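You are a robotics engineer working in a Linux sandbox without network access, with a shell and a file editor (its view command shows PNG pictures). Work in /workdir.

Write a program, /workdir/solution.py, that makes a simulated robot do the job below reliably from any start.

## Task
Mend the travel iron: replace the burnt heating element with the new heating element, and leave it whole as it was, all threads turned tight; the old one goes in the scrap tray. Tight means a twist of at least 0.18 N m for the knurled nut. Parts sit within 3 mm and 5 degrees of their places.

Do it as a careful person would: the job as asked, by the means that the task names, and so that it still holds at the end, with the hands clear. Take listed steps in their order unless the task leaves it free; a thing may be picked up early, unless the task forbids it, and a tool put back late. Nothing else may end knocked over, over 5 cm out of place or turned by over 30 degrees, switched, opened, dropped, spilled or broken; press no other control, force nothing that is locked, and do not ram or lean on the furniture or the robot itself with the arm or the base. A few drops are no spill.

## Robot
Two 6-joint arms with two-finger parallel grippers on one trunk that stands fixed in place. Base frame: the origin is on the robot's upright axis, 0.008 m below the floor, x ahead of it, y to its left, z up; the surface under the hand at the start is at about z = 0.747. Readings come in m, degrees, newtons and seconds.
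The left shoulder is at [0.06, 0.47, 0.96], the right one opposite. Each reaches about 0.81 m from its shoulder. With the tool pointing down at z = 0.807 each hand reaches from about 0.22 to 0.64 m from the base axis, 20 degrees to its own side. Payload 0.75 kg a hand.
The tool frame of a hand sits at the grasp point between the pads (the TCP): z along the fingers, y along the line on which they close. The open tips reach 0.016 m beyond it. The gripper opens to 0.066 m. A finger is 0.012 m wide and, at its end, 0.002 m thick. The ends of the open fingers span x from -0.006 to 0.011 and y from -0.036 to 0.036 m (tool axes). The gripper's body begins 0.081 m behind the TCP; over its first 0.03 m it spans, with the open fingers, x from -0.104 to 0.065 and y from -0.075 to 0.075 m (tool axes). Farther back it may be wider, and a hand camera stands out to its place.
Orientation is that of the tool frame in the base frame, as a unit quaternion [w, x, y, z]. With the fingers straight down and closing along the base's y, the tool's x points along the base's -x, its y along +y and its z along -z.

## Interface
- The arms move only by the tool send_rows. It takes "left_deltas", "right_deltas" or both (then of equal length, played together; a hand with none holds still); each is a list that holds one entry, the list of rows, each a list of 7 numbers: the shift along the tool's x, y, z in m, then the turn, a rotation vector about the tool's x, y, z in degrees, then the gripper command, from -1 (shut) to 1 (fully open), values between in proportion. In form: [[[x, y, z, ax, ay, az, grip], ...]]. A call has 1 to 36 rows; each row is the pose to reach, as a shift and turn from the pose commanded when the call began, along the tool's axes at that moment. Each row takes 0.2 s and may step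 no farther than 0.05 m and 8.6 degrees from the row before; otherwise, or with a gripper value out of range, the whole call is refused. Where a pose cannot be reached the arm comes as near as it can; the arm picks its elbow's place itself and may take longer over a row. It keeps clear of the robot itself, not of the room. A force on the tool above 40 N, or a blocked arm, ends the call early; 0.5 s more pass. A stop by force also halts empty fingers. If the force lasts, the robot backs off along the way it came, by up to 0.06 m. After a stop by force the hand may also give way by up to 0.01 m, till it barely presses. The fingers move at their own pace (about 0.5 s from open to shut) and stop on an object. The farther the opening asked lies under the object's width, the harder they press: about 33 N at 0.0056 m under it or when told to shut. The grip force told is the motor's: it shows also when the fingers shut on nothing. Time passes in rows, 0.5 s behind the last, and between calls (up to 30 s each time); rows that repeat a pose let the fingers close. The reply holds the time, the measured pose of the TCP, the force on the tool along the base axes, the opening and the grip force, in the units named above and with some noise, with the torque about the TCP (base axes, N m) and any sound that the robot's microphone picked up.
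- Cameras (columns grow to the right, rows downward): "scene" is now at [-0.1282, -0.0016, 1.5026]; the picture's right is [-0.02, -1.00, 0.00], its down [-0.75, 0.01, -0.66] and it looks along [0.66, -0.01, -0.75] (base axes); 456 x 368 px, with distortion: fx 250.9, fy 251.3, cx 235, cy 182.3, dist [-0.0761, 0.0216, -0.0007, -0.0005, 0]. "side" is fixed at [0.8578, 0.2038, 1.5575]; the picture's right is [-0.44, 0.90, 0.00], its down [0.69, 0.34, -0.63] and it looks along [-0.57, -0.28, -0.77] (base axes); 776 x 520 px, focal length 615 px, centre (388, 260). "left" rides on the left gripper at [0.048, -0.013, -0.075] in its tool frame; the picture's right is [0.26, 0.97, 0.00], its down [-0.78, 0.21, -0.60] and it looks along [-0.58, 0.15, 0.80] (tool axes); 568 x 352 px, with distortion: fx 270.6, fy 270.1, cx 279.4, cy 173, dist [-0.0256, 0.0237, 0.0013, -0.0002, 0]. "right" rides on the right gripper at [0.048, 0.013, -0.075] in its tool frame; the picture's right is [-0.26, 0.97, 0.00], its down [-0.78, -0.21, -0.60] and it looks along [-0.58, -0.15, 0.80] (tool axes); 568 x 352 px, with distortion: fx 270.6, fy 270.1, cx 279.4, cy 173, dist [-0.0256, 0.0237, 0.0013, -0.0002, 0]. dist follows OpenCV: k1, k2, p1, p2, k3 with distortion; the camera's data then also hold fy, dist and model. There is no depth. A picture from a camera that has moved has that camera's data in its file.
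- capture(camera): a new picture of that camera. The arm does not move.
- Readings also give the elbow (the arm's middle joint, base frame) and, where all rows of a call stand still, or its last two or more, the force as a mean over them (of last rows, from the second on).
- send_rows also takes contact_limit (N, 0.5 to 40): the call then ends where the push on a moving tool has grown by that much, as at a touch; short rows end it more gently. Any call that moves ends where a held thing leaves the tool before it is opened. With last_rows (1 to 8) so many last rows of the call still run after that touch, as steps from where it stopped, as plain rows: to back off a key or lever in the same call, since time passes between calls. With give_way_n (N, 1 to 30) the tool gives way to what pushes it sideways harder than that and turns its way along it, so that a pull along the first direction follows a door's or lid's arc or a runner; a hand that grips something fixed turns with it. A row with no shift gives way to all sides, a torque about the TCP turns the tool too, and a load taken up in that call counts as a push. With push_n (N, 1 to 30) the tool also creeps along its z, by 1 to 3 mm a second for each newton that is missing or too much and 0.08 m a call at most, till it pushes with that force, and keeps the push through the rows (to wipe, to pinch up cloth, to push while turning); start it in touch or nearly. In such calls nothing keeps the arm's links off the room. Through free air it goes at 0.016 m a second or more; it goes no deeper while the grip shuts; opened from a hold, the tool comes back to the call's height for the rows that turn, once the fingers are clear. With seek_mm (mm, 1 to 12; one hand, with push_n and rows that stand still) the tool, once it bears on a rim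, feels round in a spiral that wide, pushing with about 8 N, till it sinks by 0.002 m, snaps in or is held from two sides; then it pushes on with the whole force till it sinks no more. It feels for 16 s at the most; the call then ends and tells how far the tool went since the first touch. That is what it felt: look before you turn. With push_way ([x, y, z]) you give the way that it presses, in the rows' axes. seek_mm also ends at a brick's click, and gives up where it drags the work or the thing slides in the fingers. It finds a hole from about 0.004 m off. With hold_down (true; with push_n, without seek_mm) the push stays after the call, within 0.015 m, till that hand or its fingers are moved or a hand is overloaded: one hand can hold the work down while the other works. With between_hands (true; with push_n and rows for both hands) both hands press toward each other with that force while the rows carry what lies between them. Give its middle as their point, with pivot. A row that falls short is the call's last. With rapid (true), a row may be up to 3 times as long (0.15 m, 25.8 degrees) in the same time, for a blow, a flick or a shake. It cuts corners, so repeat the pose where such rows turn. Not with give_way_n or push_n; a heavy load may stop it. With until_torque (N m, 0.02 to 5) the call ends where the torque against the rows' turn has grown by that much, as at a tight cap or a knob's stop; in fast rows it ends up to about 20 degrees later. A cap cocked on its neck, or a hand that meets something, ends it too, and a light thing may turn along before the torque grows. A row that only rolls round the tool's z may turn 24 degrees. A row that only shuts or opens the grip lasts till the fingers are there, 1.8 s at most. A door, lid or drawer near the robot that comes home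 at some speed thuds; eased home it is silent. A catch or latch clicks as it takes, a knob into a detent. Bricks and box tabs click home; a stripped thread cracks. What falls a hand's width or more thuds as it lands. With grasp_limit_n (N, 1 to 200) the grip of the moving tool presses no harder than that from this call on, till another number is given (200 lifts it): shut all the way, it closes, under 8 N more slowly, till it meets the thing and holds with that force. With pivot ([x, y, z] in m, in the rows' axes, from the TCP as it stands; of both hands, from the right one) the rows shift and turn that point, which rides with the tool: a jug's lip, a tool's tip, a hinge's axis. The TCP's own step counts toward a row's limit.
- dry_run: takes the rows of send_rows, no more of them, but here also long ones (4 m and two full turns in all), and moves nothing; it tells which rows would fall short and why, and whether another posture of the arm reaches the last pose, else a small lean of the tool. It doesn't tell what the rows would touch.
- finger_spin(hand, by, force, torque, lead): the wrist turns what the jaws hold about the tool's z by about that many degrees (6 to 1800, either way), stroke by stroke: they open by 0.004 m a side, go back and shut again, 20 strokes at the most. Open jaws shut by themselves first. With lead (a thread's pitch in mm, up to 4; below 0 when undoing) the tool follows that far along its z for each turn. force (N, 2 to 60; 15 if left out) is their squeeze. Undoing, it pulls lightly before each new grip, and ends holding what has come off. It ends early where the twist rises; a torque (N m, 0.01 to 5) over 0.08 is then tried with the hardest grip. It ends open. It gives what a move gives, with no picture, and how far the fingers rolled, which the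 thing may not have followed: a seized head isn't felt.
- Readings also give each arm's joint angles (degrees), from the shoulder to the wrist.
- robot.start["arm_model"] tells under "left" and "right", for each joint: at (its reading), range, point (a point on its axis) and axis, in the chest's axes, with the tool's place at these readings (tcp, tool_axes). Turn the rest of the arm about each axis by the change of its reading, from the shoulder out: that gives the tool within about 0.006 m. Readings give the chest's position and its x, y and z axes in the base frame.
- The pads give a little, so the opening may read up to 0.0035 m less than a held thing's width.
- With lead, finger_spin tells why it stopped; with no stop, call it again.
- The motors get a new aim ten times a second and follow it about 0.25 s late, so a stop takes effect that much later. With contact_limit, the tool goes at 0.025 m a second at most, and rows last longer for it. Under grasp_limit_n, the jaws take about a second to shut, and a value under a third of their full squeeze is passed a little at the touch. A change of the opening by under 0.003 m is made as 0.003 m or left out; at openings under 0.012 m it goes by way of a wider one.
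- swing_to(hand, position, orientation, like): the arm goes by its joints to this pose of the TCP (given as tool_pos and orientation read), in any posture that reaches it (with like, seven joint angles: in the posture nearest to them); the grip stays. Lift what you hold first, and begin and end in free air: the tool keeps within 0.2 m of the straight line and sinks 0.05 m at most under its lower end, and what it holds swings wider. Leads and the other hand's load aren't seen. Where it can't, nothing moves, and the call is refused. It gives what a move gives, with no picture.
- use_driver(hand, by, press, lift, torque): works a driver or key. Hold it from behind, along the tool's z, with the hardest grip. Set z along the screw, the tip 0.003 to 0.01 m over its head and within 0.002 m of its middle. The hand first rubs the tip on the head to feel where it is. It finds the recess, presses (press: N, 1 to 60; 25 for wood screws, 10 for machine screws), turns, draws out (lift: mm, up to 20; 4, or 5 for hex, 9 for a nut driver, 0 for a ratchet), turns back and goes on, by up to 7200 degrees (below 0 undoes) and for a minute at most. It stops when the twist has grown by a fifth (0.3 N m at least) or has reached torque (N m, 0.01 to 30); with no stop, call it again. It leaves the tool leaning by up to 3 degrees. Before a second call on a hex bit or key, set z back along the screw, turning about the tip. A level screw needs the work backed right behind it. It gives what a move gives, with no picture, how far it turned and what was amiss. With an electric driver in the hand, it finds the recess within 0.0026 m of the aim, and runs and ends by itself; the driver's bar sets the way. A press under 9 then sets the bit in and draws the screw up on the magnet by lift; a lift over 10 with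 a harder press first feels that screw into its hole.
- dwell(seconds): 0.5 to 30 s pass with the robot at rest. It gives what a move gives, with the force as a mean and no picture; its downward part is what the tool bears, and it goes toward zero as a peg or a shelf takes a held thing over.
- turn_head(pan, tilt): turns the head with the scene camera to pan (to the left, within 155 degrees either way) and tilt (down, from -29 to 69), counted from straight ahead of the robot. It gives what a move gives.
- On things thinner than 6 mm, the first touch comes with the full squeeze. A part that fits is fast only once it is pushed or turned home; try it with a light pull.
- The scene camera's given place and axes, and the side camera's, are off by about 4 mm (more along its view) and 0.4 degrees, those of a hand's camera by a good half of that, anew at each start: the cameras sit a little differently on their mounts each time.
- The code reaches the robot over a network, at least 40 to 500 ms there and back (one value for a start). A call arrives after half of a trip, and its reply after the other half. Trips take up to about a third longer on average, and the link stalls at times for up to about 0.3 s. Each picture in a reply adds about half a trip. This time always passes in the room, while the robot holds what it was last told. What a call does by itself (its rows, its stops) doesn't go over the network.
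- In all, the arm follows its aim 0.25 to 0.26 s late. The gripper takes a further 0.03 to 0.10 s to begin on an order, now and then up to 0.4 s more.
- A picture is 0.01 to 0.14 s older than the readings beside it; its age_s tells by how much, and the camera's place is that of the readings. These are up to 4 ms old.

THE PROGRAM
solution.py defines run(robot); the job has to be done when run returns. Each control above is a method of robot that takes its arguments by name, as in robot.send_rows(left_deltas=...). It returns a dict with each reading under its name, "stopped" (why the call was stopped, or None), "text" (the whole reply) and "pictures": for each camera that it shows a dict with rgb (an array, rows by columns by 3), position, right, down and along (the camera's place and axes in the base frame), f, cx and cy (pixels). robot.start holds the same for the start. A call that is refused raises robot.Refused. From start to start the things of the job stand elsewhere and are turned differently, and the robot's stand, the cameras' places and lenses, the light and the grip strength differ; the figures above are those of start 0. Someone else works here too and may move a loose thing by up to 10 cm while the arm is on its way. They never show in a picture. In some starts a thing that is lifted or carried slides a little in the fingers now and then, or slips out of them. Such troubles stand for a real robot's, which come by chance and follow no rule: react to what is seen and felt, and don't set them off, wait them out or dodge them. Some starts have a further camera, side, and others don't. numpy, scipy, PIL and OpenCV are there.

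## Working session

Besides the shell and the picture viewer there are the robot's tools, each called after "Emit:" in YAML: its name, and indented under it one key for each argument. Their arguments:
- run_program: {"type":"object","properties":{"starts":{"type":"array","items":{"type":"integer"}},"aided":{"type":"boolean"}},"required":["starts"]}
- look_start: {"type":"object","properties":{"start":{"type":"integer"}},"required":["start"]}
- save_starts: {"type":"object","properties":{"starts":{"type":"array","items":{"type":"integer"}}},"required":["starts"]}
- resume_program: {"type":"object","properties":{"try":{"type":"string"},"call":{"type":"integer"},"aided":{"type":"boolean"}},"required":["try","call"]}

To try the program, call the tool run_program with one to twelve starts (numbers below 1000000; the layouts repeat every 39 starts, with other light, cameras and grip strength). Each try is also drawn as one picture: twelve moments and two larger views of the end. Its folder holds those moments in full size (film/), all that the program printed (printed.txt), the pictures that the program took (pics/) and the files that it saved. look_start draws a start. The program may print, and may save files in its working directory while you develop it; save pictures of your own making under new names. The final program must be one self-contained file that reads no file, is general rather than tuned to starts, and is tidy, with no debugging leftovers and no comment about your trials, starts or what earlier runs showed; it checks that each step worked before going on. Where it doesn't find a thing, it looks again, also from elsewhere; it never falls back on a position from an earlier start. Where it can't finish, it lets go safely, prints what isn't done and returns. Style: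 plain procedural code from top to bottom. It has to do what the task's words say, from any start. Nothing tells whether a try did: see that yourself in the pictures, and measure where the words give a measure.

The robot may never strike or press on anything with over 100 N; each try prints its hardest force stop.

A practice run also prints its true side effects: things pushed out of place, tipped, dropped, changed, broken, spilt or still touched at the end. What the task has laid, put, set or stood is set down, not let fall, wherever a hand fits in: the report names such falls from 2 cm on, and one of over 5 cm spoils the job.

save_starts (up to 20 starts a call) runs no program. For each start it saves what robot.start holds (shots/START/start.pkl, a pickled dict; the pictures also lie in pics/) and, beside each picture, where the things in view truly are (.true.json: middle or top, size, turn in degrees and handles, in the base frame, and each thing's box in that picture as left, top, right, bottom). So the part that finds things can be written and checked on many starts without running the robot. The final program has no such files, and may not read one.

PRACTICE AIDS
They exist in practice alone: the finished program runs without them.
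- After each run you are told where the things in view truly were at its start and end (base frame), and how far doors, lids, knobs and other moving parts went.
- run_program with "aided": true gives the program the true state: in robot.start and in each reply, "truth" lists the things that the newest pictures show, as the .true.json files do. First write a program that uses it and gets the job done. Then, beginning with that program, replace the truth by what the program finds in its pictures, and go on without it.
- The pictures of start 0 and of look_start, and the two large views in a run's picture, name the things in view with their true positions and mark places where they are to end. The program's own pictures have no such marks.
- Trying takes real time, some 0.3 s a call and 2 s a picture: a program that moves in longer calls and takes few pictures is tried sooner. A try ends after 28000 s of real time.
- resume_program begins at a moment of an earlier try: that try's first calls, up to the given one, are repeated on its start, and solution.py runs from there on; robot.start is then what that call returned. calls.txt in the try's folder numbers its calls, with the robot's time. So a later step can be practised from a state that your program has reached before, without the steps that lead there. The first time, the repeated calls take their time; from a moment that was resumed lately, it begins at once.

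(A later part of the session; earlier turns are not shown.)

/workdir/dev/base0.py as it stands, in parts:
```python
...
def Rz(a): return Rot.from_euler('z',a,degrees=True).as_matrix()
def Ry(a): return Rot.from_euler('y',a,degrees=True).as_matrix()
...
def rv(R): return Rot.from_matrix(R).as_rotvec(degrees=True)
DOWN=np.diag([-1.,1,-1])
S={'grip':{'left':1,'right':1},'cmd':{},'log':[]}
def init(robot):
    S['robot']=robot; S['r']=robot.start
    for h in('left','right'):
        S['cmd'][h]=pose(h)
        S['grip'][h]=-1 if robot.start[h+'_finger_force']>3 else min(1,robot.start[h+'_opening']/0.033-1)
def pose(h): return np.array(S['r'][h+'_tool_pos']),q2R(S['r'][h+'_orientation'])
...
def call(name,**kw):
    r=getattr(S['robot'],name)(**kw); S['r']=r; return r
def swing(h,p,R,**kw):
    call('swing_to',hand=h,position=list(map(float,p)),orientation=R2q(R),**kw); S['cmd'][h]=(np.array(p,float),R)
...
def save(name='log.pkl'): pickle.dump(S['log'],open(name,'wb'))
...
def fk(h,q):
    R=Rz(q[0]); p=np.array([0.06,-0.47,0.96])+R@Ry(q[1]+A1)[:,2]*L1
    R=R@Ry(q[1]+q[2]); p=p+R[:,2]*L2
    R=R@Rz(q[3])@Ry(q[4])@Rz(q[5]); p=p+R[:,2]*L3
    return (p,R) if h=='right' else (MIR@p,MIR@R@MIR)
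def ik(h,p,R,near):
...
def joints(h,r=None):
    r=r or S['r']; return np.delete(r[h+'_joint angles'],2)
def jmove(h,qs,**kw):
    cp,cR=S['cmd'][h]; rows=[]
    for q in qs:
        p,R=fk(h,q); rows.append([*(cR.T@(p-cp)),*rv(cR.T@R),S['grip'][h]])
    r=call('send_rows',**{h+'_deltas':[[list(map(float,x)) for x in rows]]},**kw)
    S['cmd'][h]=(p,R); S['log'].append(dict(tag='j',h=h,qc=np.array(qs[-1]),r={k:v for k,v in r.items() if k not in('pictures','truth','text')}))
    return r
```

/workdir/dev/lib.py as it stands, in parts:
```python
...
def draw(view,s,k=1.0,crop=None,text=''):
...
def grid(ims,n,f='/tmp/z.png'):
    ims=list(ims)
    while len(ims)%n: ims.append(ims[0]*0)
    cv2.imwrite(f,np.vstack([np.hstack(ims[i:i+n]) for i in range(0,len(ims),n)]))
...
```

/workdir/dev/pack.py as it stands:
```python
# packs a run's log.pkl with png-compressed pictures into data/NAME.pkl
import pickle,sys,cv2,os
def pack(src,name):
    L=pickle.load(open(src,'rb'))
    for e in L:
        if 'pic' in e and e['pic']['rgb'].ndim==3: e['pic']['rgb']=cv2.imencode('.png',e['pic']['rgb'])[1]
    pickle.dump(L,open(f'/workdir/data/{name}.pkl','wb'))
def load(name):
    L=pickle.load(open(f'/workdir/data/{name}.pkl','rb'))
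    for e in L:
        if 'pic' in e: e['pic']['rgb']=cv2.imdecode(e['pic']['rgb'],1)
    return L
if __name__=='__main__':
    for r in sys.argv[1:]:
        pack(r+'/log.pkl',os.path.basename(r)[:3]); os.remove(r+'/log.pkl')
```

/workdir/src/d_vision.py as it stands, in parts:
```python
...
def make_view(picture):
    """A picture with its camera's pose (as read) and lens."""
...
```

View /tmp/z.png

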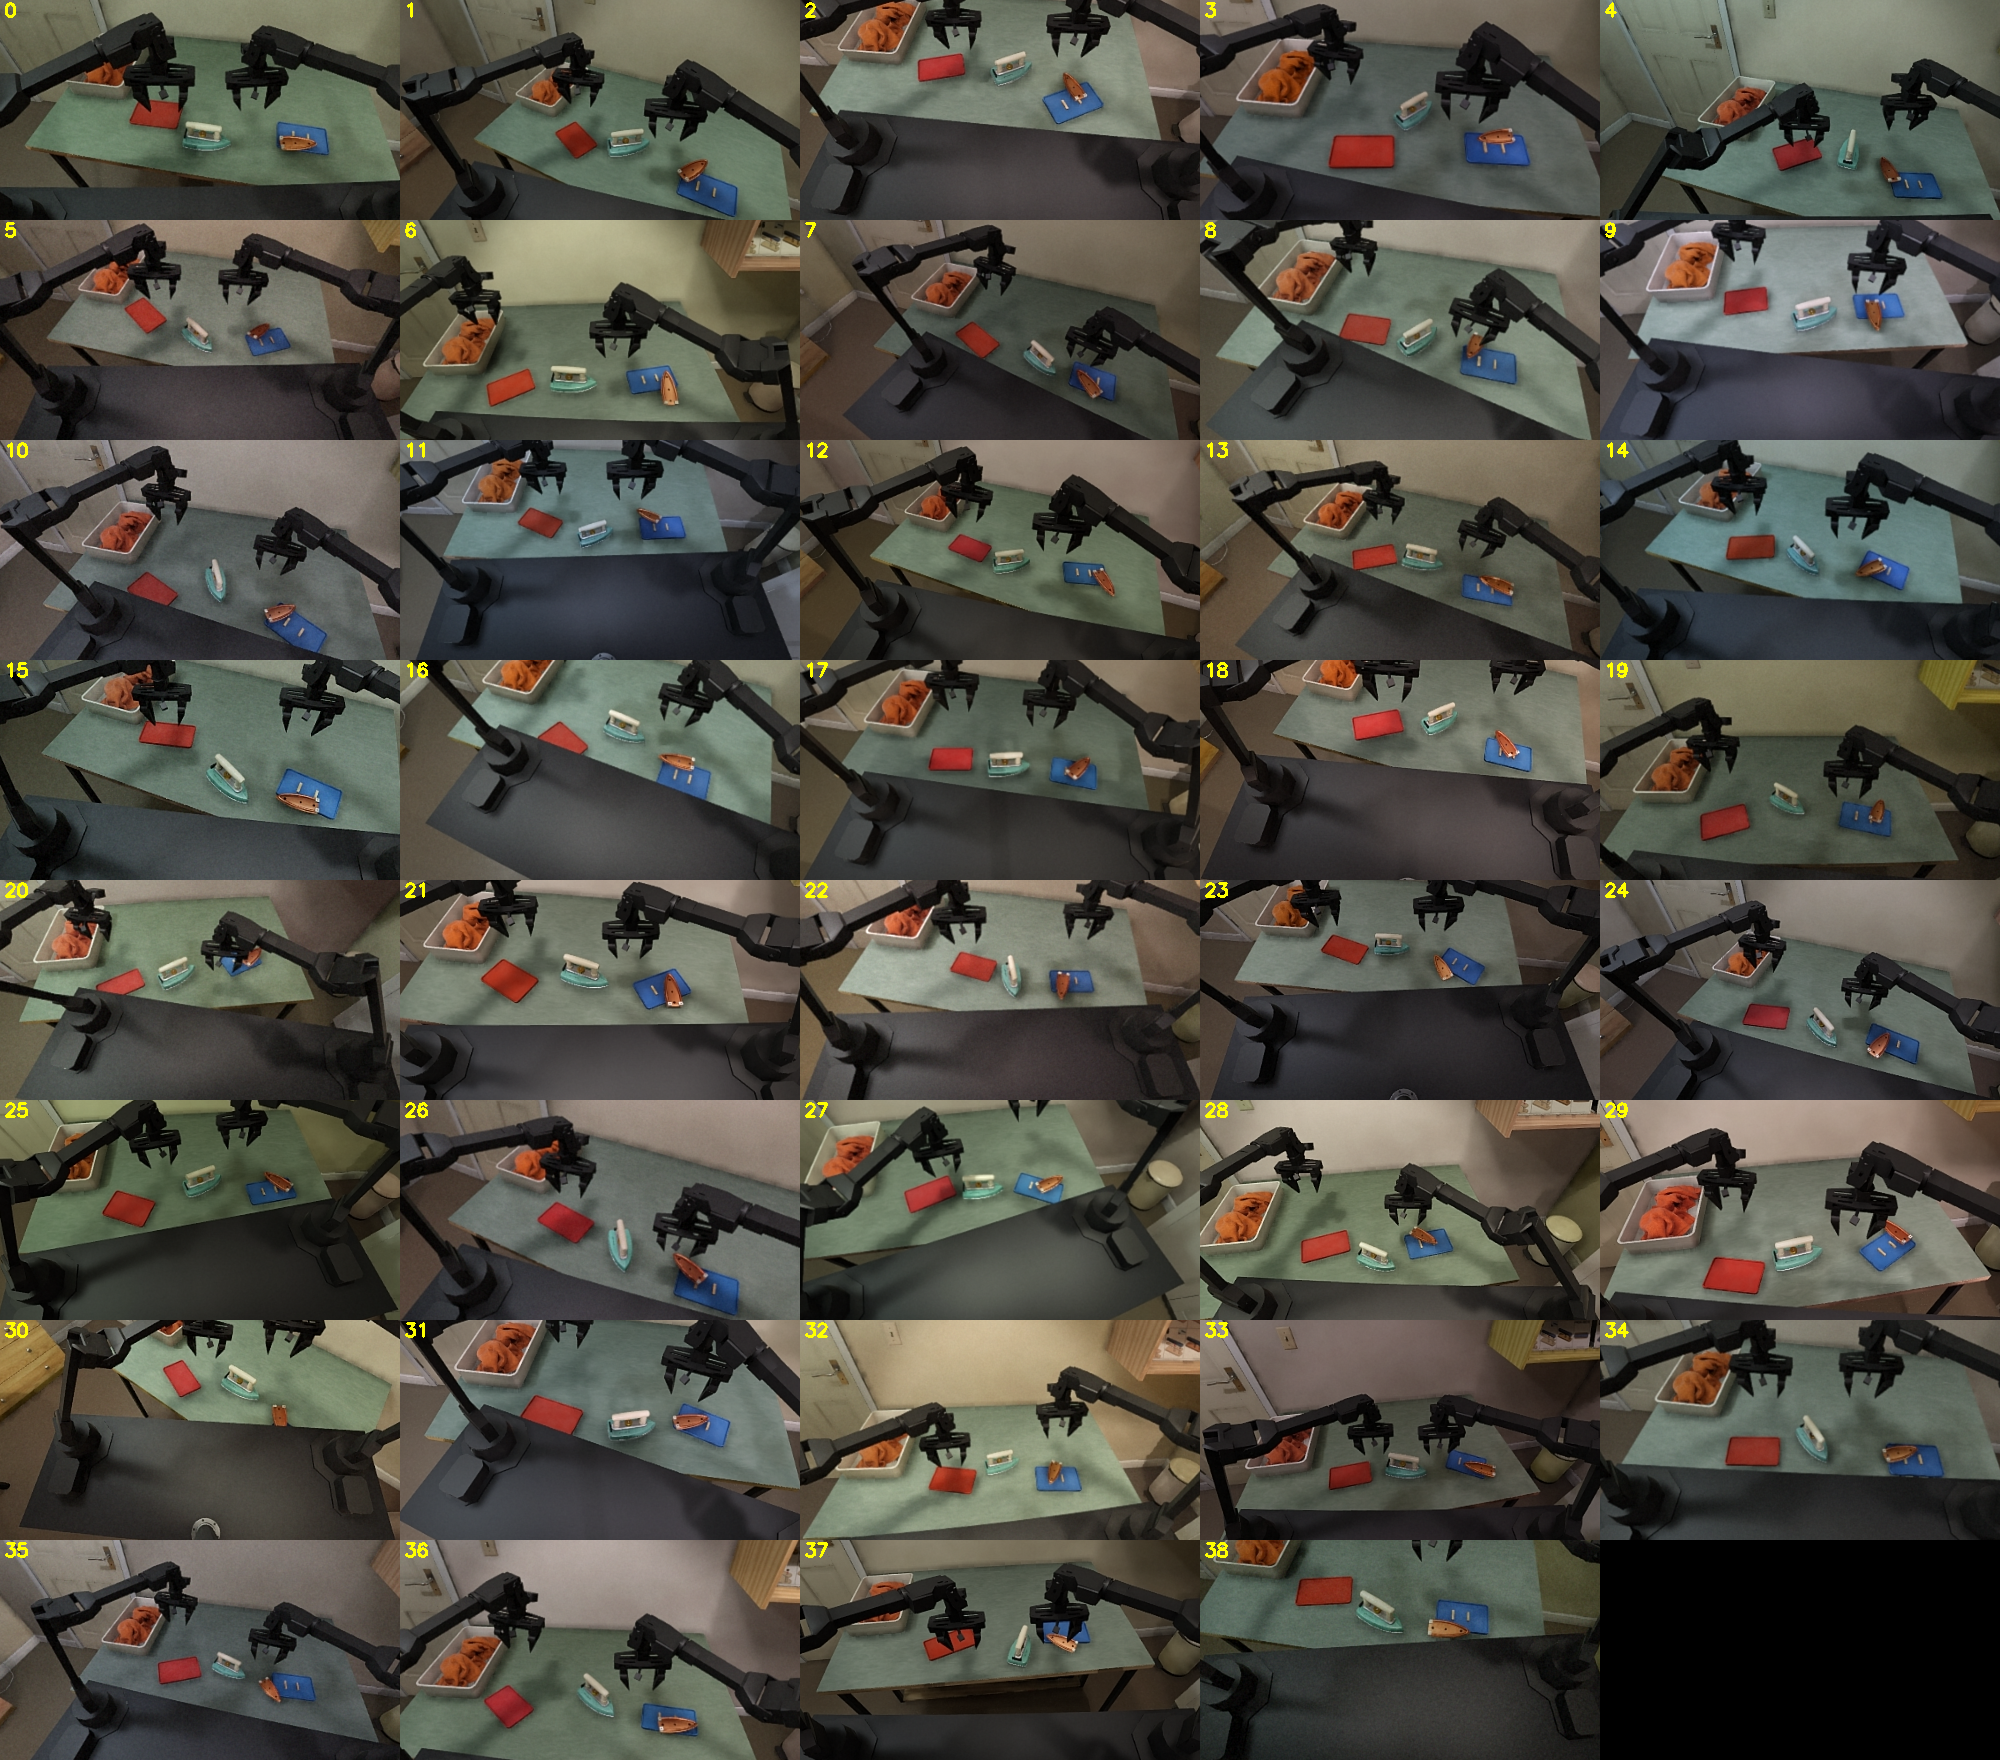

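```bash
cd /workdir && cat > /tmp/v.py <<'E'
exec(open('/workdir/dev/lib.py').read())
ims=[]
for n in('005','006','007','008','011','013'):
    for i,e in enumerate(load(n)):
        if 'pic' in e and not e['tag'].startswith('joint'):
            ims.append(draw(make_view(e['pic']),None,0.6,None,f"{n}:{i} {e['cam']} {e['tag']}"))
print(len(ims))
grid(ims,6)
E
python3 /tmp/v.py
```

```text
76
```

View /tmp/z.png

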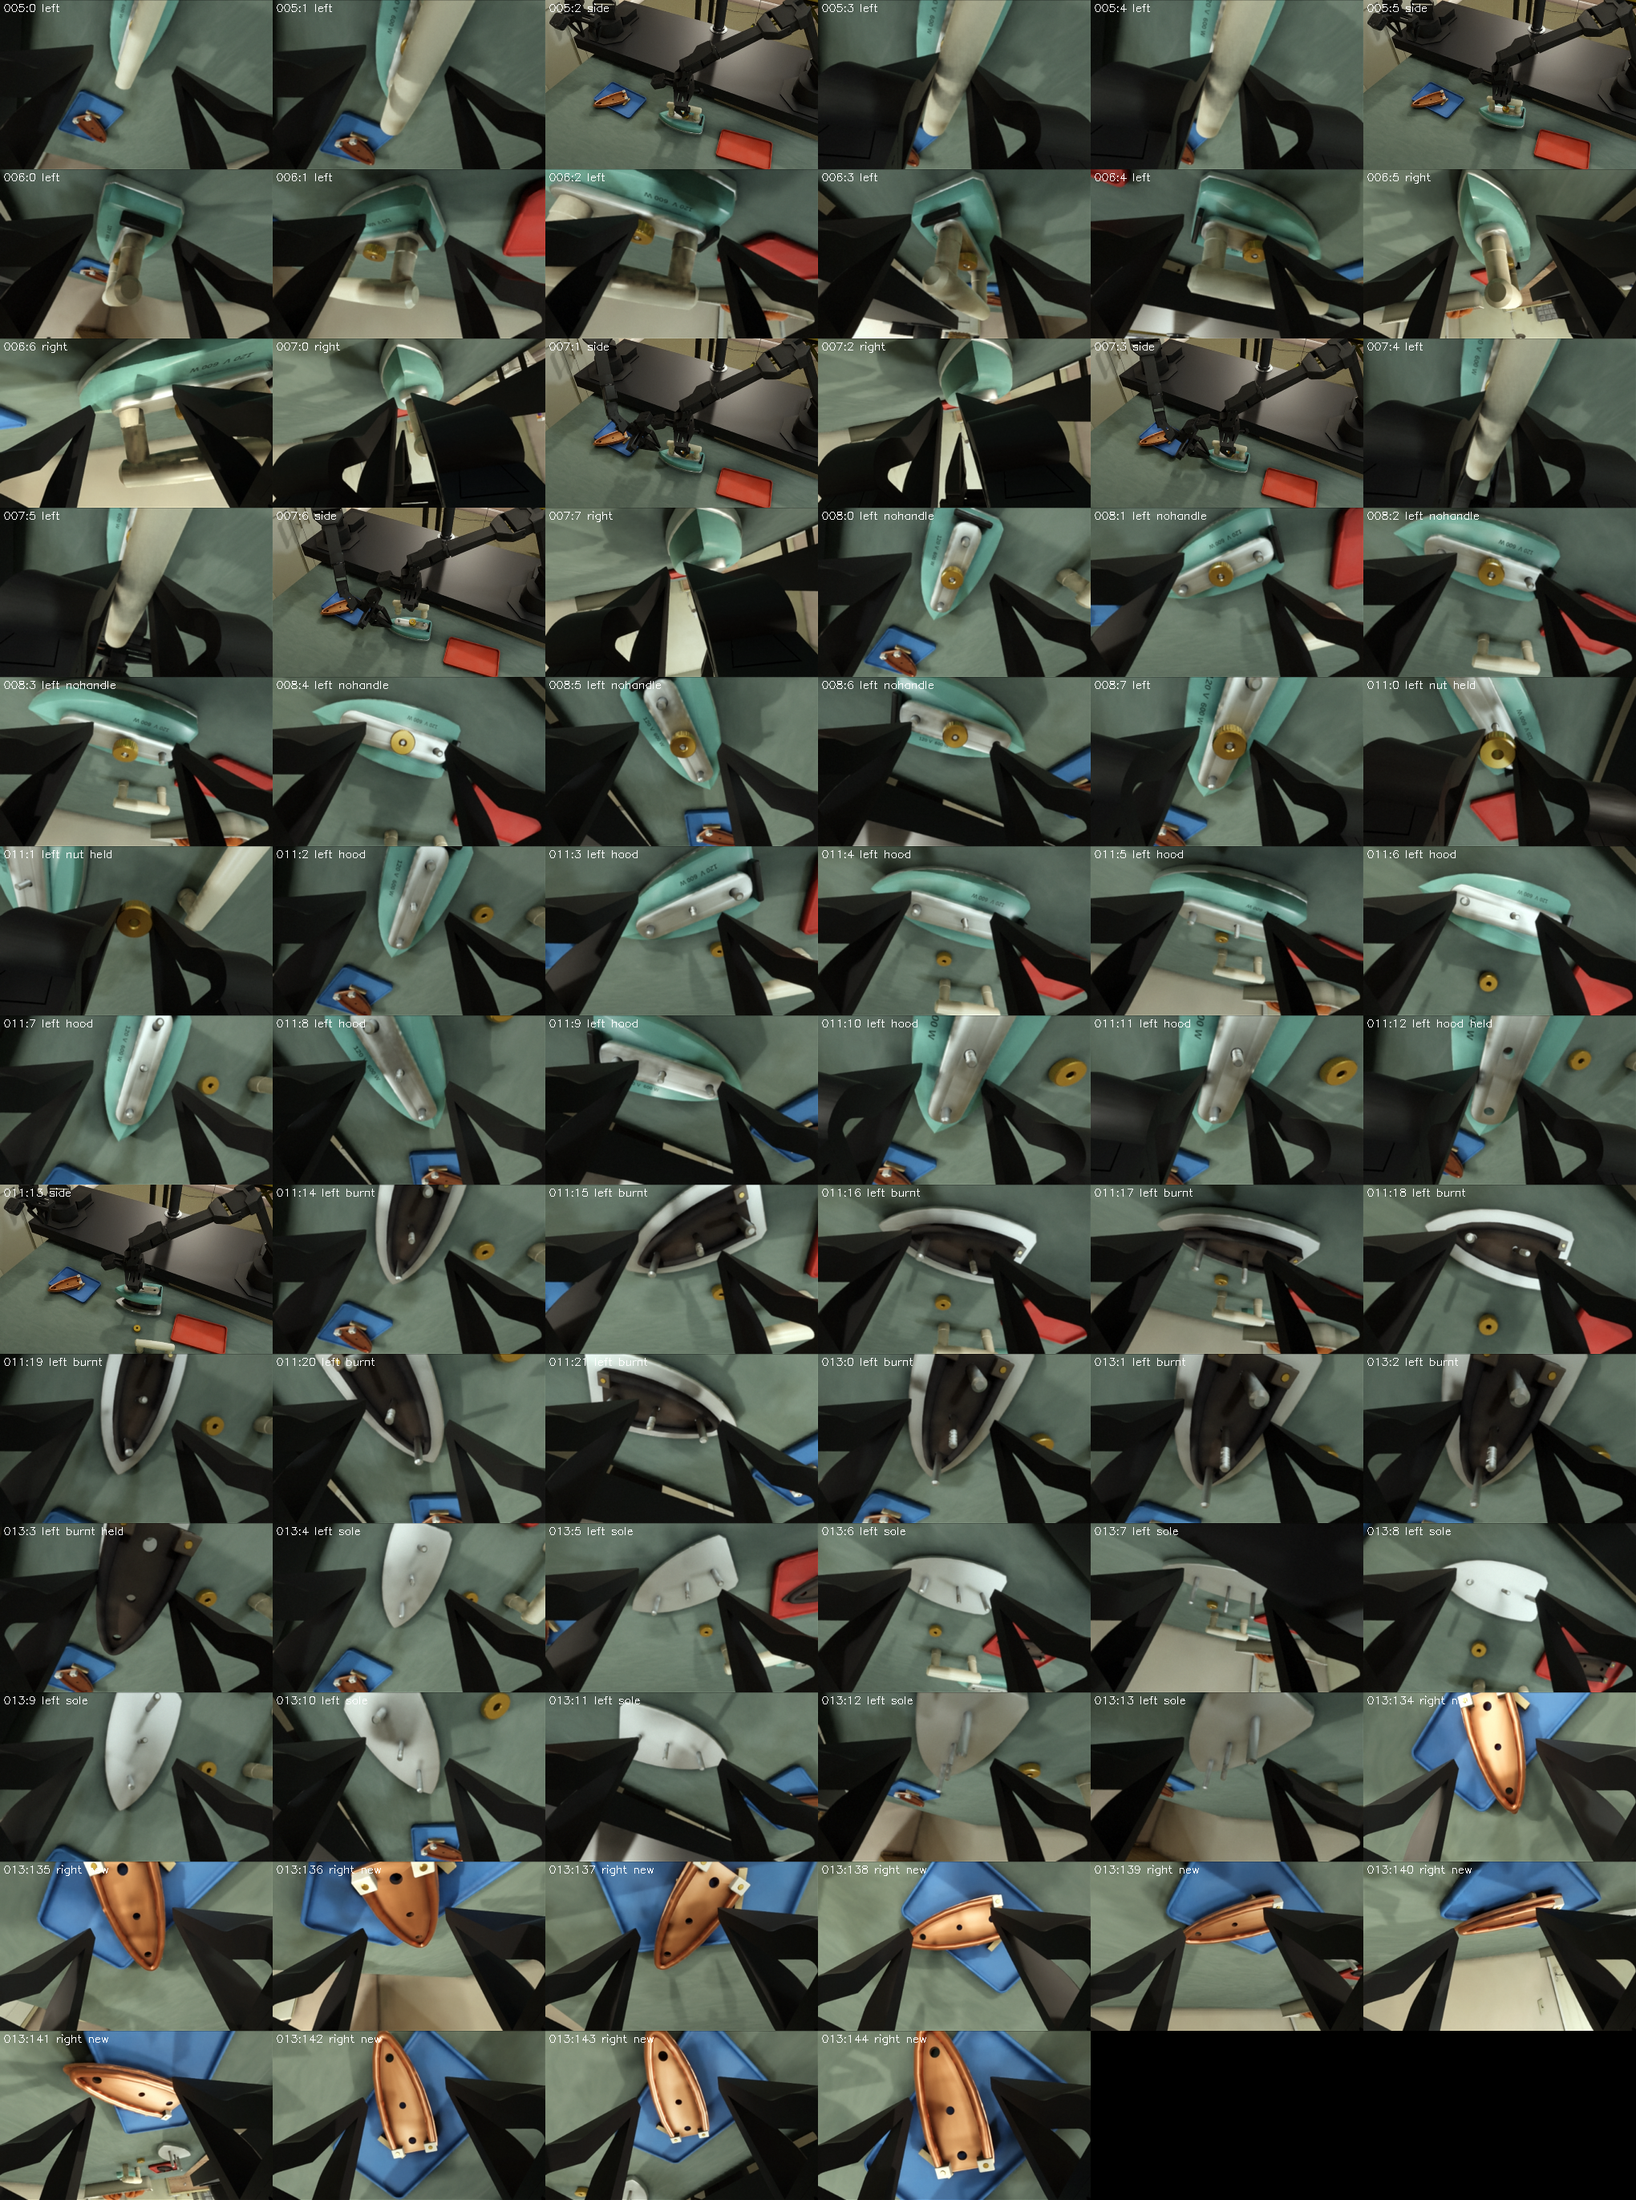

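```bash
cd /workdir && cp dev/base0.py solution.py && cat >> solution.py <<'E'
def both(Q,tag):
    kw={}
    for h in Q:
        cp,cR=S['cmd'][h]; rows=[]
        for q in Q[h]:
            p,R=fk(h,q); rows.append([*map(float,cR.T@(p-cp)),*map(float,rv(cR.T@R)),1.0])
        kw[h+'_deltas']=[rows]; S['cmd'][h]=(p,R)
    r=call('send_rows',**kw)
    S['log'].append(dict(tag=tag,qc={h:np.array(Q[h][-1]) for h in Q},r={k:v for k,v in r.items() if k not in('pictures','truth','text')}))
    if r['stopped']: print(r['stopped'])
def run(robot):
    init(robot); rng=np.random.default_rng(1)
    H=('left','right')
    for x,y,tilt,yaw in((.3,.35,0,0),(.42,.16,0,50),(.55,.2,0,-60),(.6,.2,30,0)):
        Q={}
        for h in H:
            s=1 if h=='left' else -1
            p=np.array([x,s*y,0.93]); R=Rz(s*yaw)@Ry(-tilt)@DOWN
            swing(h,p,R); Q[h]=ik(h,p,R,joints(h))
        at=np.zeros(6); sg=np.array([1,1,-1,1,1,1.])
        for d in [2.5,.2,.2,0,-.3,-.3,-.3,-.3,-.3,-.3,-.3,-.3,-2.5,-.1,-.1,0,1,1,1,.1,.1]:
            n=int(max(1,np.ceil(abs(d)/.7)))
            both({h:[Q[h]+at+sg*d*k/n for k in range(1,n+1)] for h in H},str(d)); at=at+sg*d
            if d==0:
                r=call('dwell',seconds=5); S['log'].append(dict(tag='dwell',qc=S['log'][-1]['qc'],r={k:v for k,v in r.items() if k not in('pictures','truth','text')}))
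    save()
E
```

```text
(no output)
```

Emit:
run_program:
  starts: [1,2,3,4,5,6]
  aided: true

```text
start 1: the program ran to its end; ended at 140 s after 100 calls; force stops 0; side effects: none; picture: runs/014_start1/film.png
truly, at the start (base frame, m): travel iron sole plate middle [0.457, 0.053, 0.761], turned -68.0 degrees; new heating element middle [0.402, -0.23, 0.752], turned -47.0 degrees; travel iron hood middle [0.457, 0.053, 0.762], turned -68.0 degrees; knurled nut middle [0.451, 0.069, 0.783], turned -68.0 degrees; travel iron handle middle [0.452, 0.065, 0.811], turned -68.0 degrees; scrap top [0.443, 0.299, 0.737], turned -127.0 degrees; scrap tray middle [0.443, 0.299, 0.737], turned -127.0 degrees; spares tray middle [0.319, -0.277, 0.738], turned -103.0 degrees
truly, at the end (base frame, m): travel iron sole plate middle [0.457, 0.053, 0.761], turned -68.0 degrees; new heating element middle [0.402, -0.23, 0.752], turned -47.0 degrees; travel iron hood middle [0.457, 0.053, 0.762], turned -68.0 degrees; knurled nut middle [0.451, 0.069, 0.783], turned -68.0 degrees; travel iron handle middle [0.452, 0.065, 0.811], turned -68.0 degrees; scrap top [0.443, 0.299, 0.737], turned -127.0 degrees; scrap tray middle [0.443, 0.299, 0.737], turned -127.0 degrees; spares tray middle [0.319, -0.277, 0.738], turned -103.0 degrees; small orange t-shirt middle [0.672, 0.557, 0.766], its own corners (two of the hem, then the upper outer ends) [[0.588, 0.558, 0.738], [0.658, 0.563, 0.736], [0.696, 0.446, 0.736], [0.63, 0.64, 0.736]], the middle of its top edge [0.742, 0.516, 0.74], 20% lying open; ironing tub middle [0.752, 0.529, 0.772], turned -101.0 degrees; small orange t-shirt middle [0.838, 0.51, 0.766], its own corners (two of the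 hem, then the upper outer ends) [[0.808, 0.507, 0.737], [0.832, 0.493, 0.736], [0.885, 0.414, 0.736], [0.845, 0.611, 0.737]], the middle of its top edge [0.886, 0.53, 0.737], 20% lying open

start 2: the program ran to its end; ended at 176 s after 100 calls; force stops 0; side effects: none; picture: runs/014_start2/film.png
truly, at the start (base frame, m): travel iron sole plate middle [0.467, 0.034, 0.77], turned -61.0 degrees; new heating element middle [0.419, -0.206, 0.762], turned 27.0 degrees; travel iron hood middle [0.467, 0.034, 0.77], turned -61.0 degrees; knurled nut middle [0.458, 0.049, 0.79], turned 24.0 degrees; travel iron handle middle [0.461, 0.045, 0.815], turned -61.0 degrees; scrap top [0.463, 0.337, 0.748], turned -73.0 degrees; spares tray middle [0.347, -0.208, 0.749], turned -62.0 degrees; scrap tray middle [0.463, 0.337, 0.748], turned -73.0 degrees
truly, at the end (base frame, m): travel iron sole plate middle [0.467, 0.034, 0.77], turned -61.0 degrees; new heating element middle [0.419, -0.206, 0.762], turned 27.0 degrees; travel iron hood middle [0.467, 0.034, 0.77], turned -61.0 degrees; knurled nut middle [0.458, 0.049, 0.79], turned 24.0 degrees; travel iron handle middle [0.461, 0.045, 0.815], turned -61.0 degrees; scrap top [0.463, 0.337, 0.748], turned -73.0 degrees; scrap tray middle [0.463, 0.337, 0.748], turned -73.0 degrees; spares tray middle [0.347, -0.208, 0.749], turned -62.0 degrees

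start 3: the program ran to its end; ended at 134 s after 100 calls; force stops 0; side effects: none; picture: runs/014_start3/film.png
truly, at the start (base frame, m): travel iron sole plate middle [0.526, 0.109, 0.775], turned -40.0 degrees; new heating element middle [0.473, -0.186, 0.765], turned 107.0 degrees; travel iron hood middle [0.526, 0.109, 0.776], turned -40.0 degrees; knurled nut middle [0.513, 0.119, 0.796], turned -111.0 degrees; travel iron handle middle [0.517, 0.116, 0.819], turned -40.0 degrees; scrap top [0.325, 0.256, 0.755], turned -77.0 degrees; scrap tray middle [0.325, 0.256, 0.755], turned -77.0 degrees; spares tray middle [0.431, -0.191, 0.756], turned -82.0 degrees; small orange t-shirt middle [0.518, 0.671, 0.784], its own corners (two of the hem, then the upper outer ends) [[0.437, 0.648, 0.755], [0.503, 0.672, 0.754], [0.573, 0.571, 0.754], [0.454, 0.738, 0.754]], the middle of its top edge [0.597, 0.652, 0.758], 20% lying open
truly, at the end (base frame, m): travel iron sole plate middle [0.526, 0.109, 0.775], turned -40.0 degrees; new heating element middle [0.473, -0.186, 0.765], turned 107.0 degrees; travel iron hood middle [0.526, 0.109, 0.776], turned -40.0 degrees; knurled nut middle [0.513, 0.119, 0.796], turned -111.0 degrees; travel iron handle middle [0.517, 0.116, 0.819], turned -40.0 degrees; scrap top [0.325, 0.256, 0.755], turned -77.0 degrees; spares tray middle [0.431, -0.191, 0.756], turned -82.0 degrees; scrap tray middle [0.325, 0.256, 0.755], turned -77.0 degrees

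start 4: the program ran to its end; ended at 150 s after 100 calls; force stops 0; side effects: none; picture: runs/014_start4/film.png
truly, at the start (base frame, m): travel iron sole plate middle [0.501, -0.196, 0.774], turned -16.0 degrees; new heating element middle [0.41, -0.344, 0.764], turned 5.0 degrees; travel iron hood middle [0.501, -0.196, 0.775], turned -16.0 degrees; knurled nut middle [0.485, -0.192, 0.795], turned 109.0 degrees; travel iron handle middle [0.489, -0.193, 0.82], turned -16.0 degrees; scrap top [0.495, 0.039, 0.752], turned -68.0 degrees; scrap tray middle [0.495, 0.039, 0.753], turned -68.0 degrees; spares tray middle [0.335, -0.435, 0.753], turned -93.0 degrees
truly, at the end (base frame, m): travel iron sole plate middle [0.501, -0.196, 0.774], turned -16.0 degrees; new heating element middle [0.41, -0.344, 0.764], turned 5.0 degrees; travel iron hood middle [0.501, -0.196, 0.775], turned -16.0 degrees; knurled nut middle [0.485, -0.192, 0.795], turned 109.0 degrees; travel iron handle middle [0.489, -0.193, 0.82], turned -16.0 degrees; scrap top [0.495, 0.039, 0.752], turned -68.0 degrees; scrap tray middle [0.495, 0.039, 0.753], turned -68.0 degrees; small orange t-shirt middle [0.706, 0.378, 0.782], its own corners (two of the hem, then the upper outer ends) [[0.623, 0.384, 0.753], [0.693, 0.385, 0.752], [0.724, 0.266, 0.751], [0.669, 0.464, 0.751]], the middle of its top edge [0.774, 0.333, 0.755], 20% lying open; ironing tub middle [0.785, 0.345, 0.789], turned -104.0 degrees; small orange t-shirt middle [0.87, 0.322, 0.782], its own corners (two of the hem, then the upper outer ends) [[0.839, 0.321, 0.752], [0.863, 0.306, 0.752], [0.912, 0.224, 0.751], [0.882, 0.422, 0.752]], the middle of its top edge [0.919, 0.339, 0.752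], 20% lying open; spares tray middle [0.335, -0.435, 0.753], turned -93.0 degrees

start 5: the program ran to its end; ended at 152 s after 100 calls; force stops 0; side effects: none; picture: runs/014_start5/film.png
truly, at the start (base frame, m): travel iron sole plate middle [0.346, 0.022, 0.767], turned -139.0 degrees; new heating element middle [0.396, -0.266, 0.757], turned -51.0 degrees; travel iron hood middle [0.346, 0.022, 0.768], turned -139.0 degrees; knurled nut middle [0.359, 0.033, 0.788], turned -13.0 degrees; travel iron handle middle [0.355, 0.03, 0.812], turned -139.0 degrees; scrap top [0.502, 0.298, 0.746], turned -137.0 degrees; spares tray middle [0.336, -0.29, 0.746], turned -77.0 degrees; scrap tray middle [0.502, 0.298, 0.746], turned -137.0 degrees
truly, at the end (base frame, m): travel iron sole plate middle [0.346, 0.022, 0.767], turned -139.0 degrees; new heating element middle [0.396, -0.266, 0.757], turned -51.0 degrees; travel iron hood middle [0.346, 0.022, 0.768], turned -139.0 degrees; knurled nut middle [0.359, 0.033, 0.788], turned -13.0 degrees; travel iron handle middle [0.355, 0.03, 0.812], turned -139.0 degrees; scrap top [0.502, 0.298, 0.746], turned -137.0 degrees; scrap tray middle [0.502, 0.298, 0.746], turned -137.0 degrees; spares tray middle [0.336, -0.29, 0.746], turned -77.0 degrees; small orange t-shirt middle [0.705, 0.534, 0.775], its own corners (two of the hem, then the upper outer ends) [[0.621, 0.537, 0.746], [0.692, 0.54, 0.745], [0.726, 0.422, 0.744], [0.665, 0.618, 0.744]], the middle of its top edge [0.774, 0.491, 0.748], 20% lying open; ironing tub middle [0.785, 0.503, 0.778], turned -103.0 degrees; small orange t-shirt middle [0.87, 0.482, 0.774], its own corners (two of the hem, then the upper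 outer ends) [[0.839, 0.48, 0.745], [0.863, 0.466, 0.744], [0.914, 0.385, 0.744], [0.879, 0.583, 0.745]], the middle of its top edge [0.919, 0.501, 0.745], 20% lying open

start 6: the program ran to its end; ended at 175 s after 100 calls; force stops 0; side effects: none; picture: runs/014_start6/film.png
truly, at the start (base frame, m): travel iron sole plate middle [0.372, 0.15, 0.764], turned -92.0 degrees; new heating element middle [0.361, -0.243, 0.754], turned 1.0 degrees; travel iron hood middle [0.372, 0.15, 0.764], turned -92.0 degrees; knurled nut middle [0.373, 0.169, 0.785], turned -92.0 degrees; travel iron handle middle [0.372, 0.164, 0.814], turned -92.0 degrees; scrap top [0.345, 0.421, 0.739], turned -60.0 degrees; scrap tray middle [0.345, 0.421, 0.739], turned -60.0 degrees; spares tray middle [0.405, -0.179, 0.74], turned -78.0 degrees; small orange t-shirt middle [0.494, 0.711, 0.768], its own corners (two of the hem, then the upper outer ends) [[0.412, 0.69, 0.739], [0.479, 0.713, 0.738], [0.547, 0.611, 0.738], [0.431, 0.78, 0.738]], the middle of its top edge [0.572, 0.691, 0.742], 20% lying open
truly, at the end (base frame, m): travel iron sole plate middle [0.372, 0.15, 0.764], turned -92.0 degrees; new heating element middle [0.361, -0.243, 0.754], turned 1.0 degrees; travel iron hood middle [0.372, 0.15, 0.764], turned -92.0 degrees; knurled nut middle [0.373, 0.169, 0.785], turned -92.0 degrees; travel iron handle middle [0.372, 0.164, 0.814], turned -92.0 degrees; scrap top [0.345, 0.421, 0.739], turned -60.0 degrees; spares tray middle [0.405, -0.179, 0.74], turned -78.0 degrees; scrap tray middle [0.345, 0.421, 0.739], turned -60.0 degrees
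```

```bash
ls /workdir/runs
```

```text
003_start0
004_start17
005_start17
006_start17
007_start17
008_start17
009_start17
010_start17
011_start17
013_start17
014_start1
014_start2
014_start3
014_start4
014_start5
014_start6
```

```bash
cd /workdir && python3 -c "import matplotlib; print(matplotlib.__version__)"; cat > /tmp/v.py <<'E'
exec(open('/workdir/dev/base0.py').read())
import cv2
np.set_printoptions(precision=2)
for s in range(1,7):
    L=pickle.load(open(f'runs/014_start{s}/log.pkl','rb'))
    for h in('left','right'):
        E=np.array([joints(h,e['r'])-e['qc'][h] for e in L]).reshape(4,-1,6)
        sg=np.array([1,1,-1,1,1,1.])
        if s==1 and h=='left':
            for e,l in zip(E[1],L): print(l['tag'].ljust(6),e)
        a=E[:,4]; b=E[:,17]
        print(s,h,'band',*((b-a)*sg/2)[[0,2]],'sag',*((a+b)/2)[:,[1,2,4]], 'creep',np.abs(E[:,4]-E[:,3]).max().round(2))
E
python3 /tmp/v.py
```

```text
2.5    [-0.13  0.34  0.72  0.   -0.16 -0.43]
0.2    [-0.03  0.14  0.92 -0.2  -0.36 -0.33]
0.2    [-0.13  0.44  0.62 -0.2  -0.06  0.07]
0      [-0.13  0.44  0.62 -0.2  -0.06  0.07]
dwell  [-0.13  0.44  0.62 -0.2  -0.06  0.07]
-0.3   [0.07 0.74 0.32 0.1  0.24 0.37]
-0.3   [ 0.17  1.04  0.12  0.2   0.14 -0.03]
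-0.3   [0.17 1.34 0.02 0.3  0.24 0.07]
-0.3   [-0.03  1.64 -0.18  0.3   0.24 -0.03]
-0.3   [ 0.07  2.04 -0.28  0.3   0.44  0.17]
-0.3   [-0.03  1.94  0.12  0.3   0.34 -0.13]
-0.3   [ 0.17  1.94  0.02 -0.    0.24  0.07]
-0.3   [0.07 1.84 0.12 0.3  0.04 0.07]
-2.5   [0.07 1.64 0.42 0.4  0.04 0.17]
-0.1   [0.17 1.74 0.32 0.5  0.14 0.17]
-0.1   [-0.03  1.74  0.22  0.6   0.24  0.07]
0      [-0.03  1.74  0.22  0.6   0.24  0.07]
dwell  [-0.03  1.74  0.22  0.6   0.24  0.07]
1      [-0.13  0.74  0.62 -0.3   0.04 -0.23]
1      [-0.13  0.04  1.32 -0.   -0.56 -0.23]
1      [-0.03  0.34  0.72 -0.2  -0.06 -0.33]
0.1    [-0.13  0.24  0.82 -0.2  -0.16 -0.33]
0.1    [-0.03  0.24  0.72 -0.3  -0.16 -0.23]
1 left band [0.1  0.4  0.4  0.15 0.2  0.  ] [0.1  1.1  0.6  0.2  0.4  0.05] sag [ 0.44  0.47 -0.01] [1.09 0.42 0.09] [1.46 0.35 0.09] [1.44 0.36 0.21] creep 0.0
1 right band [0.2  0.3  0.4  0.05 0.2  0.15] [0.1  0.95 0.4  0.45 0.25 0.1 ] sag [ 0.54  0.47 -0.11] [1.24 0.17 0.24] [1.31 0.45 0.04] [1.34 0.51 0.11] creep 0.0
2 left band [0.25 0.6  0.65 0.15 0.35 0.45] [0.15 1.   0.5  0.2  0.25 0.1 ] sag [0.44 0.52 0.04] [ 1.24  0.37 -0.11] [1.56 0.15 0.34] [1.39 0.41 0.11] creep 0.0
2 right band [0.05 0.5  0.55 0.25 0.35 0.15] [0.15 0.85 0.25 0.2  0.35 0.15] sag [0.64 0.32 0.14] [ 1.09  0.42 -0.01] [1.61 0.1  0.34] [ 1.39  0.56 -0.09] creep 0.0
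3 left band [0.2  0.4  0.25 0.25 0.1  0.15] [0.15 0.95 0.35 0.25 0.05 0.15] sag [0.64 0.32 0.09] [ 1.04  0.57 -0.21] [1.51 0.2  0.14] [1.19 0.61 0.06] creep 0.0
3 right band [0.3  0.6  0.65 0.2  0.35 0.15] [ 0.1   0.95  0.35  0.3   0.3  -0.  ] sag [0.64 0.42 0.04] [1.14 0.37 0.04] [ 1.11  0.7  -0.01] [1.44 0.26 0.26] creep 0.0
4 left band [0.1  0.35 0.25 0.15 0.05 0.1 ] [ 0.15  1.05  0.5   0.1   0.2  -0.  ] sag [0.49 0.42 0.04] [1.09 0.47 0.04] [ 1.21  0.55 -0.11] [1.09 0.56 0.21] creep 0.0
4 right band [ 0.1   0.55  0.55 -0.    0.35  0.4 ] [0.05 0.85 0.3  0.3  0.1  0.1 ] sag [0.69 0.32 0.04] [1.39 0.17 0.19] [ 1.41  0.45 -0.01] [1.24 0.66 0.01] creep 0.0
5 left band [0.1  0.35 0.5  0.25 0.2  0.15] [ 0.1   0.7   0.1   0.35  0.05 -0.1 ] sag [0.49 0.37 0.09] [ 0.99  0.62 -0.21] [ 1.36  0.45 -0.06] [1.39 0.26 0.21] creep 0.1
5 right band [0.1  0.4  0.3  0.3  0.05 0.15] [0.15 1.   0.55 0.2  0.45 0.05] sag [0.54 0.37 0.14] [ 1.09  0.42 -0.16] [1.46 0.2  0.24] [1.34 0.36 0.16] creep 0.0
6 left band [0.25 0.55 0.55 0.25 0.35 0.1 ] [ 0.1   0.95  0.3   0.25  0.15 -0.05] sag [0.69 0.32 0.04] [ 1.04  0.72 -0.21] [ 1.21  0.75 -0.06] [1.34 0.51 0.11] creep 0.0
6 right band [0.1  0.45 0.4  0.3  0.15 0.05] [0.15 1.   0.25 0.25 0.25 0.05] sag [0.69 0.27 0.14] [1.19 0.32 0.19] [ 1.26  0.7  -0.16] [1.24 0.51 0.16] creep 0.0Traceback (most recent call last):
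  File "<string>", line 1, in <module>
    import matplotlib; print(matplotlib.__version__)
    ^^^^^^^^^^^^^^^^^
ModuleNotFoundError: No module named 'matplotlib'
```

```bash
cd /workdir && cp dev/base0.py solution.py && cat >> solution.py <<'E'
def run(robot):
    init(robot); rng=np.random.default_rng(1); h='left'
    np.set_printoptions(precision=1)
    D=np.array([0.7,-2.5,-2,1.5,1.5,1.5]); B=np.array([.25,1.1,.7,.4,.5,.45])
    V={'jump1':lambda q:[q+D,q+D,q],
       'jump3':lambda q:[q+D,q+D,q+D*2/3,q+D/3,q],
       'dither1':lambda q:[q+B*a*(-1)**i for i,a in enumerate(np.linspace(2,0,14))],
       'dither1long':lambda q:[q+B*a*(-1)**i for i,a in enumerate(np.linspace(1.6,0,30))],
       'dither2':lambda q:[q+B*a*(-1)**(i//2) for i,a in enumerate(np.linspace(1.5,0,24))],
       'lift':lambda q:[ik(h,fk(h,q)[0]+[0,0,z],fk(h,q)[1],q) for z in(.03,.03,.02,.01,0)],
       'plain':lambda q:[q]}
    for x,y,tilt,yaw in((.42,.16,0,50),(.52,.1,10,-60)):
        p=np.array([x,y,0.93]); R=Rz(yaw)@Ry(-tilt)@DOWN
        for n,f in V.items():
            swing(h,p+[0,0,.03],R); qd=ik(h,p,R,joints(h)); qc=qd.copy(); out=[]
            for i in range(7):
                jmove(h,f(qc)); mp,mR=pose(h); qc=qc+qd-ik(h,mp,mR,qd)
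                out.append('%.1f/%.1f/%.1f'%(np.hypot(*(mp-p)[:2])*1e3,(mp-p)[2]*1e3,np.linalg.norm(rv(mR@R.T))))
            print(n.ljust(12),*out)
E
```

```text
(no output)
```

Emit:
run_program:
  starts: [1]
  aided: true

```text
start 1: the program crashed; ended at 24 s after 18 calls; force stops 0; side effects: none; picture: runs/015_start1/film.png
truly, at the start (base frame, m): travel iron sole plate middle [0.457, 0.053, 0.761], turned -68.0 degrees; new heating element middle [0.402, -0.23, 0.752], turned -47.0 degrees; travel iron hood middle [0.457, 0.053, 0.762], turned -68.0 degrees; knurled nut middle [0.451, 0.069, 0.783], turned -68.0 degrees; travel iron handle middle [0.452, 0.065, 0.811], turned -68.0 degrees; scrap top [0.443, 0.299, 0.737], turned -127.0 degrees; scrap tray middle [0.443, 0.299, 0.737], turned -127.0 degrees; spares tray middle [0.319, -0.277, 0.738], turned -103.0 degrees
truly, at the end (base frame, m): travel iron sole plate middle [0.457, 0.053, 0.761], turned -68.0 degrees; new heating element middle [0.402, -0.23, 0.752], turned -47.0 degrees; travel iron hood middle [0.457, 0.053, 0.762], turned -68.0 degrees; knurled nut middle [0.451, 0.069, 0.783], turned -68.0 degrees; travel iron handle middle [0.452, 0.065, 0.811], turned -68.0 degrees; scrap top [0.443, 0.299, 0.737], turned -127.0 degrees; scrap tray middle [0.443, 0.299, 0.737], turned -127.0 degrees; spares tray middle [0.319, -0.277, 0.738], turned -103.0 degrees
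jump1        2.0/-1.3/0.4 1.0/-1.3/0.2 0.2/-0.2/0.3 1.5/0.5/0.2 0.9/-0.2/0.3 0.4/0.2/0.3 2.7/-0.1/0.4
jump3        1.1/-2.4/0.6 1.6/-0.3/0.3 0.7/1.4/0.2 1.4/-0.9/0.1 0.6/-0.8/0.2 0.4/0.5/0.4 1.4/-0.5/0.3
Traceback (most recent call last):
  File "solution.py", line 108, in run
    jmove(h,f(qc)); mp,mR=pose(h); qc=qc+qd-ik(h,mp,mR,qd)
    ~~~~~^^^^^^^^^
  File "solution.py", line 89, in jmove
    r=call('send_rows',**{h+'_deltas':[[list(map(float,x)) for x in rows]]},**kw)
  File "solution.py", line 25, in call
    r=getattr(S['robot'],name)(**kw); S['r']=r; return r
Refused: row 1 steps farther than a row can; nothing moved
```

```bash
cat /workdir/runs/015*/printed.txt
```

```text
jump1        2.0/-1.3/0.4 1.0/-1.3/0.2 0.2/-0.2/0.3 1.5/0.5/0.2 0.9/-0.2/0.3 0.4/0.2/0.3 2.7/-0.1/0.4
jump3        1.1/-2.4/0.6 1.6/-0.3/0.3 0.7/1.4/0.2 1.4/-0.9/0.1 0.6/-0.8/0.2 0.4/0.5/0.4 1.4/-0.5/0.3
Traceback (most recent call last):
  File "solution.py", line 108, in run
    jmove(h,f(qc)); mp,mR=pose(h); qc=qc+qd-ik(h,mp,mR,qd)
    ~~~~~^^^^^^^^^
  File "solution.py", line 89, in jmove
    r=call('send_rows',**{h+'_deltas':[[list(map(float,x)) for x in rows]]},**kw)
  File "solution.py", line 25, in call
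    r=getattr(S['robot'],name)(**kw); S['r']=r; return r
Refused: row 1 steps farther than a row can; nothing moved
```

```bash
cd /workdir && sed -i 's/swing(h,p+\[0,0,.03\],R)/swing(h,p+[0,0,.005],R)/; s/np.linspace(2,0,14)/np.linspace(1.4,0,14)/; s/np.linspace(1.6,0,30)/np.linspace(1.3,0,30)/; s/np.linspace(1.5,0,24)/np.linspace(1.3,0,24)/; s/qc=qc+qd-ik(h,mp,mR,qd)/qc=qc+(qd-ik(h,mp,mR,qd))\/(1+i*.7)/' solution.py
```

```text
(no output)
```

Emit:
run_program:
  starts: [1]
  aided: true

```text
start 1: the program ran to its end; ended at 307 s after 112 calls; force stops 0; side effects: none; picture: runs/016_start1/film.png
truly, at the start (base frame, m): travel iron sole plate middle [0.457, 0.053, 0.761], turned -68.0 degrees; new heating element middle [0.402, -0.23, 0.752], turned -47.0 degrees; travel iron hood middle [0.457, 0.053, 0.762], turned -68.0 degrees; knurled nut middle [0.451, 0.069, 0.783], turned -68.0 degrees; travel iron handle middle [0.452, 0.065, 0.811], turned -68.0 degrees; scrap top [0.443, 0.299, 0.737], turned -127.0 degrees; scrap tray middle [0.443, 0.299, 0.737], turned -127.0 degrees; spares tray middle [0.319, -0.277, 0.738], turned -103.0 degrees
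truly, at the end (base frame, m): travel iron sole plate middle [0.457, 0.053, 0.761], turned -68.0 degrees; new heating element middle [0.402, -0.23, 0.752], turned -47.0 degrees; travel iron hood middle [0.457, 0.053, 0.762], turned -68.0 degrees; knurled nut middle [0.451, 0.069, 0.783], turned -68.0 degrees; travel iron handle middle [0.452, 0.065, 0.811], turned -68.0 degrees; scrap top [0.443, 0.299, 0.737], turned -127.0 degrees; scrap tray middle [0.443, 0.299, 0.737], turned -127.0 degrees; spares tray middle [0.319, -0.277, 0.738], turned -103.0 degrees
jump1        1.7/-1.6/0.7 0.8/-0.5/0.4 1.0/-0.6/0.1 1.6/-0.7/0.3 1.8/-0.1/0.3 1.3/-1.0/0.2 1.7/0.0/0.2
jump3        2.0/-2.5/0.6 1.1/-0.5/0.1 0.4/2.0/0.5 1.3/-0.7/0.3 0.9/-0.1/0.0 0.4/-0.6/0.2 1.6/-0.3/0.2
dither1      2.4/-11.9/1.4 0.8/0.6/0.2 2.2/-0.5/0.4 0.4/-1.2/0.2 0.5/1.5/0.2 1.7/-1.1/0.3 0.8/-0.5/0.1
dither1long  2.1/-12.3/1.5 1.1/-1.9/0.3 0.4/0.0/0.1 0.7/0.3/0.1 0.5/1.0/0.1 0.9/1.3/0.2 0.1/1.1/0.2
dither2      4.1/-13.2/1.6 1.0/0.4/0.3 1.0/3.5/0.6 0.8/-0.4/0.1 0.9/-2.5/0.4 0.7/3.2/0.3 0.4/2.4/0.2
lift         1.6/-3.1/0.5 0.9/-1.4/0.3 0.9/0.7/0.1 0.7/0.6/0.2 0.1/0.0/0.2 0.6/0.5/0.2 0.4/-0.5/0.2
plain        1.4/-2.5/0.8 0.5/-4.5/0.6 0.6/-4.7/0.4 2.0/-4.7/0.8 1.7/-4.7/0.6 1.0/-3.4/0.5 0.8/-3.5/0.4
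jump1        1.5/-2.2/0.6 0.9/-1.4/0.3 0.6/-4.1/0.6 0.9/1.3/0.2 0.8/-1.3/0.2 1.3/1.8/0.2 1.9/0.5/0.1
jump3        1.4/-5.2/0.7 1.9/0.8/0.3 0.6/-0.7/0.4 1.5/-2.0/0.4 1.0/1.0/0.5 0.7/0.5/0.2 0.6/0.7/0.1
dither1      2.6/-15.9/1.7 0.9/-3.9/0.4 1.2/4.8/0.6 0.7/1.2/0.1 1.5/-4.4/0.5 0.1/-0.4/0.2 0.2/1.0/0.2
dither1long  2.5/-12.9/1.6 1.7/-5.9/0.8 1.3/-0.6/0.3 1.0/-0.1/0.1 1.0/-2.2/0.3 0.4/1.2/0.2 0.4/3.4/0.5
dither2      2.6/-14.5/1.7 0.6/-5.7/0.4 1.1/1.4/0.2 1.0/-0.3/0.3 0.3/1.2/0.2 0.8/1.6/0.2 0.5/1.7/0.2
lift         1.8/-7.6/1.0 0.9/-10.5/1.3 1.6/-10.9/0.9 0.3/-4.8/0.5 0.8/-1.4/0.3 0.4/-1.8/0.4 0.4/-1.7/0.4
plain        1.1/-4.3/0.7 1.4/-8.7/0.9 1.3/-7.7/0.9 0.8/-8.2/0.8 0.9/-8.3/0.8 1.0/-7.5/0.8 1.2/-7.3/0.7
```

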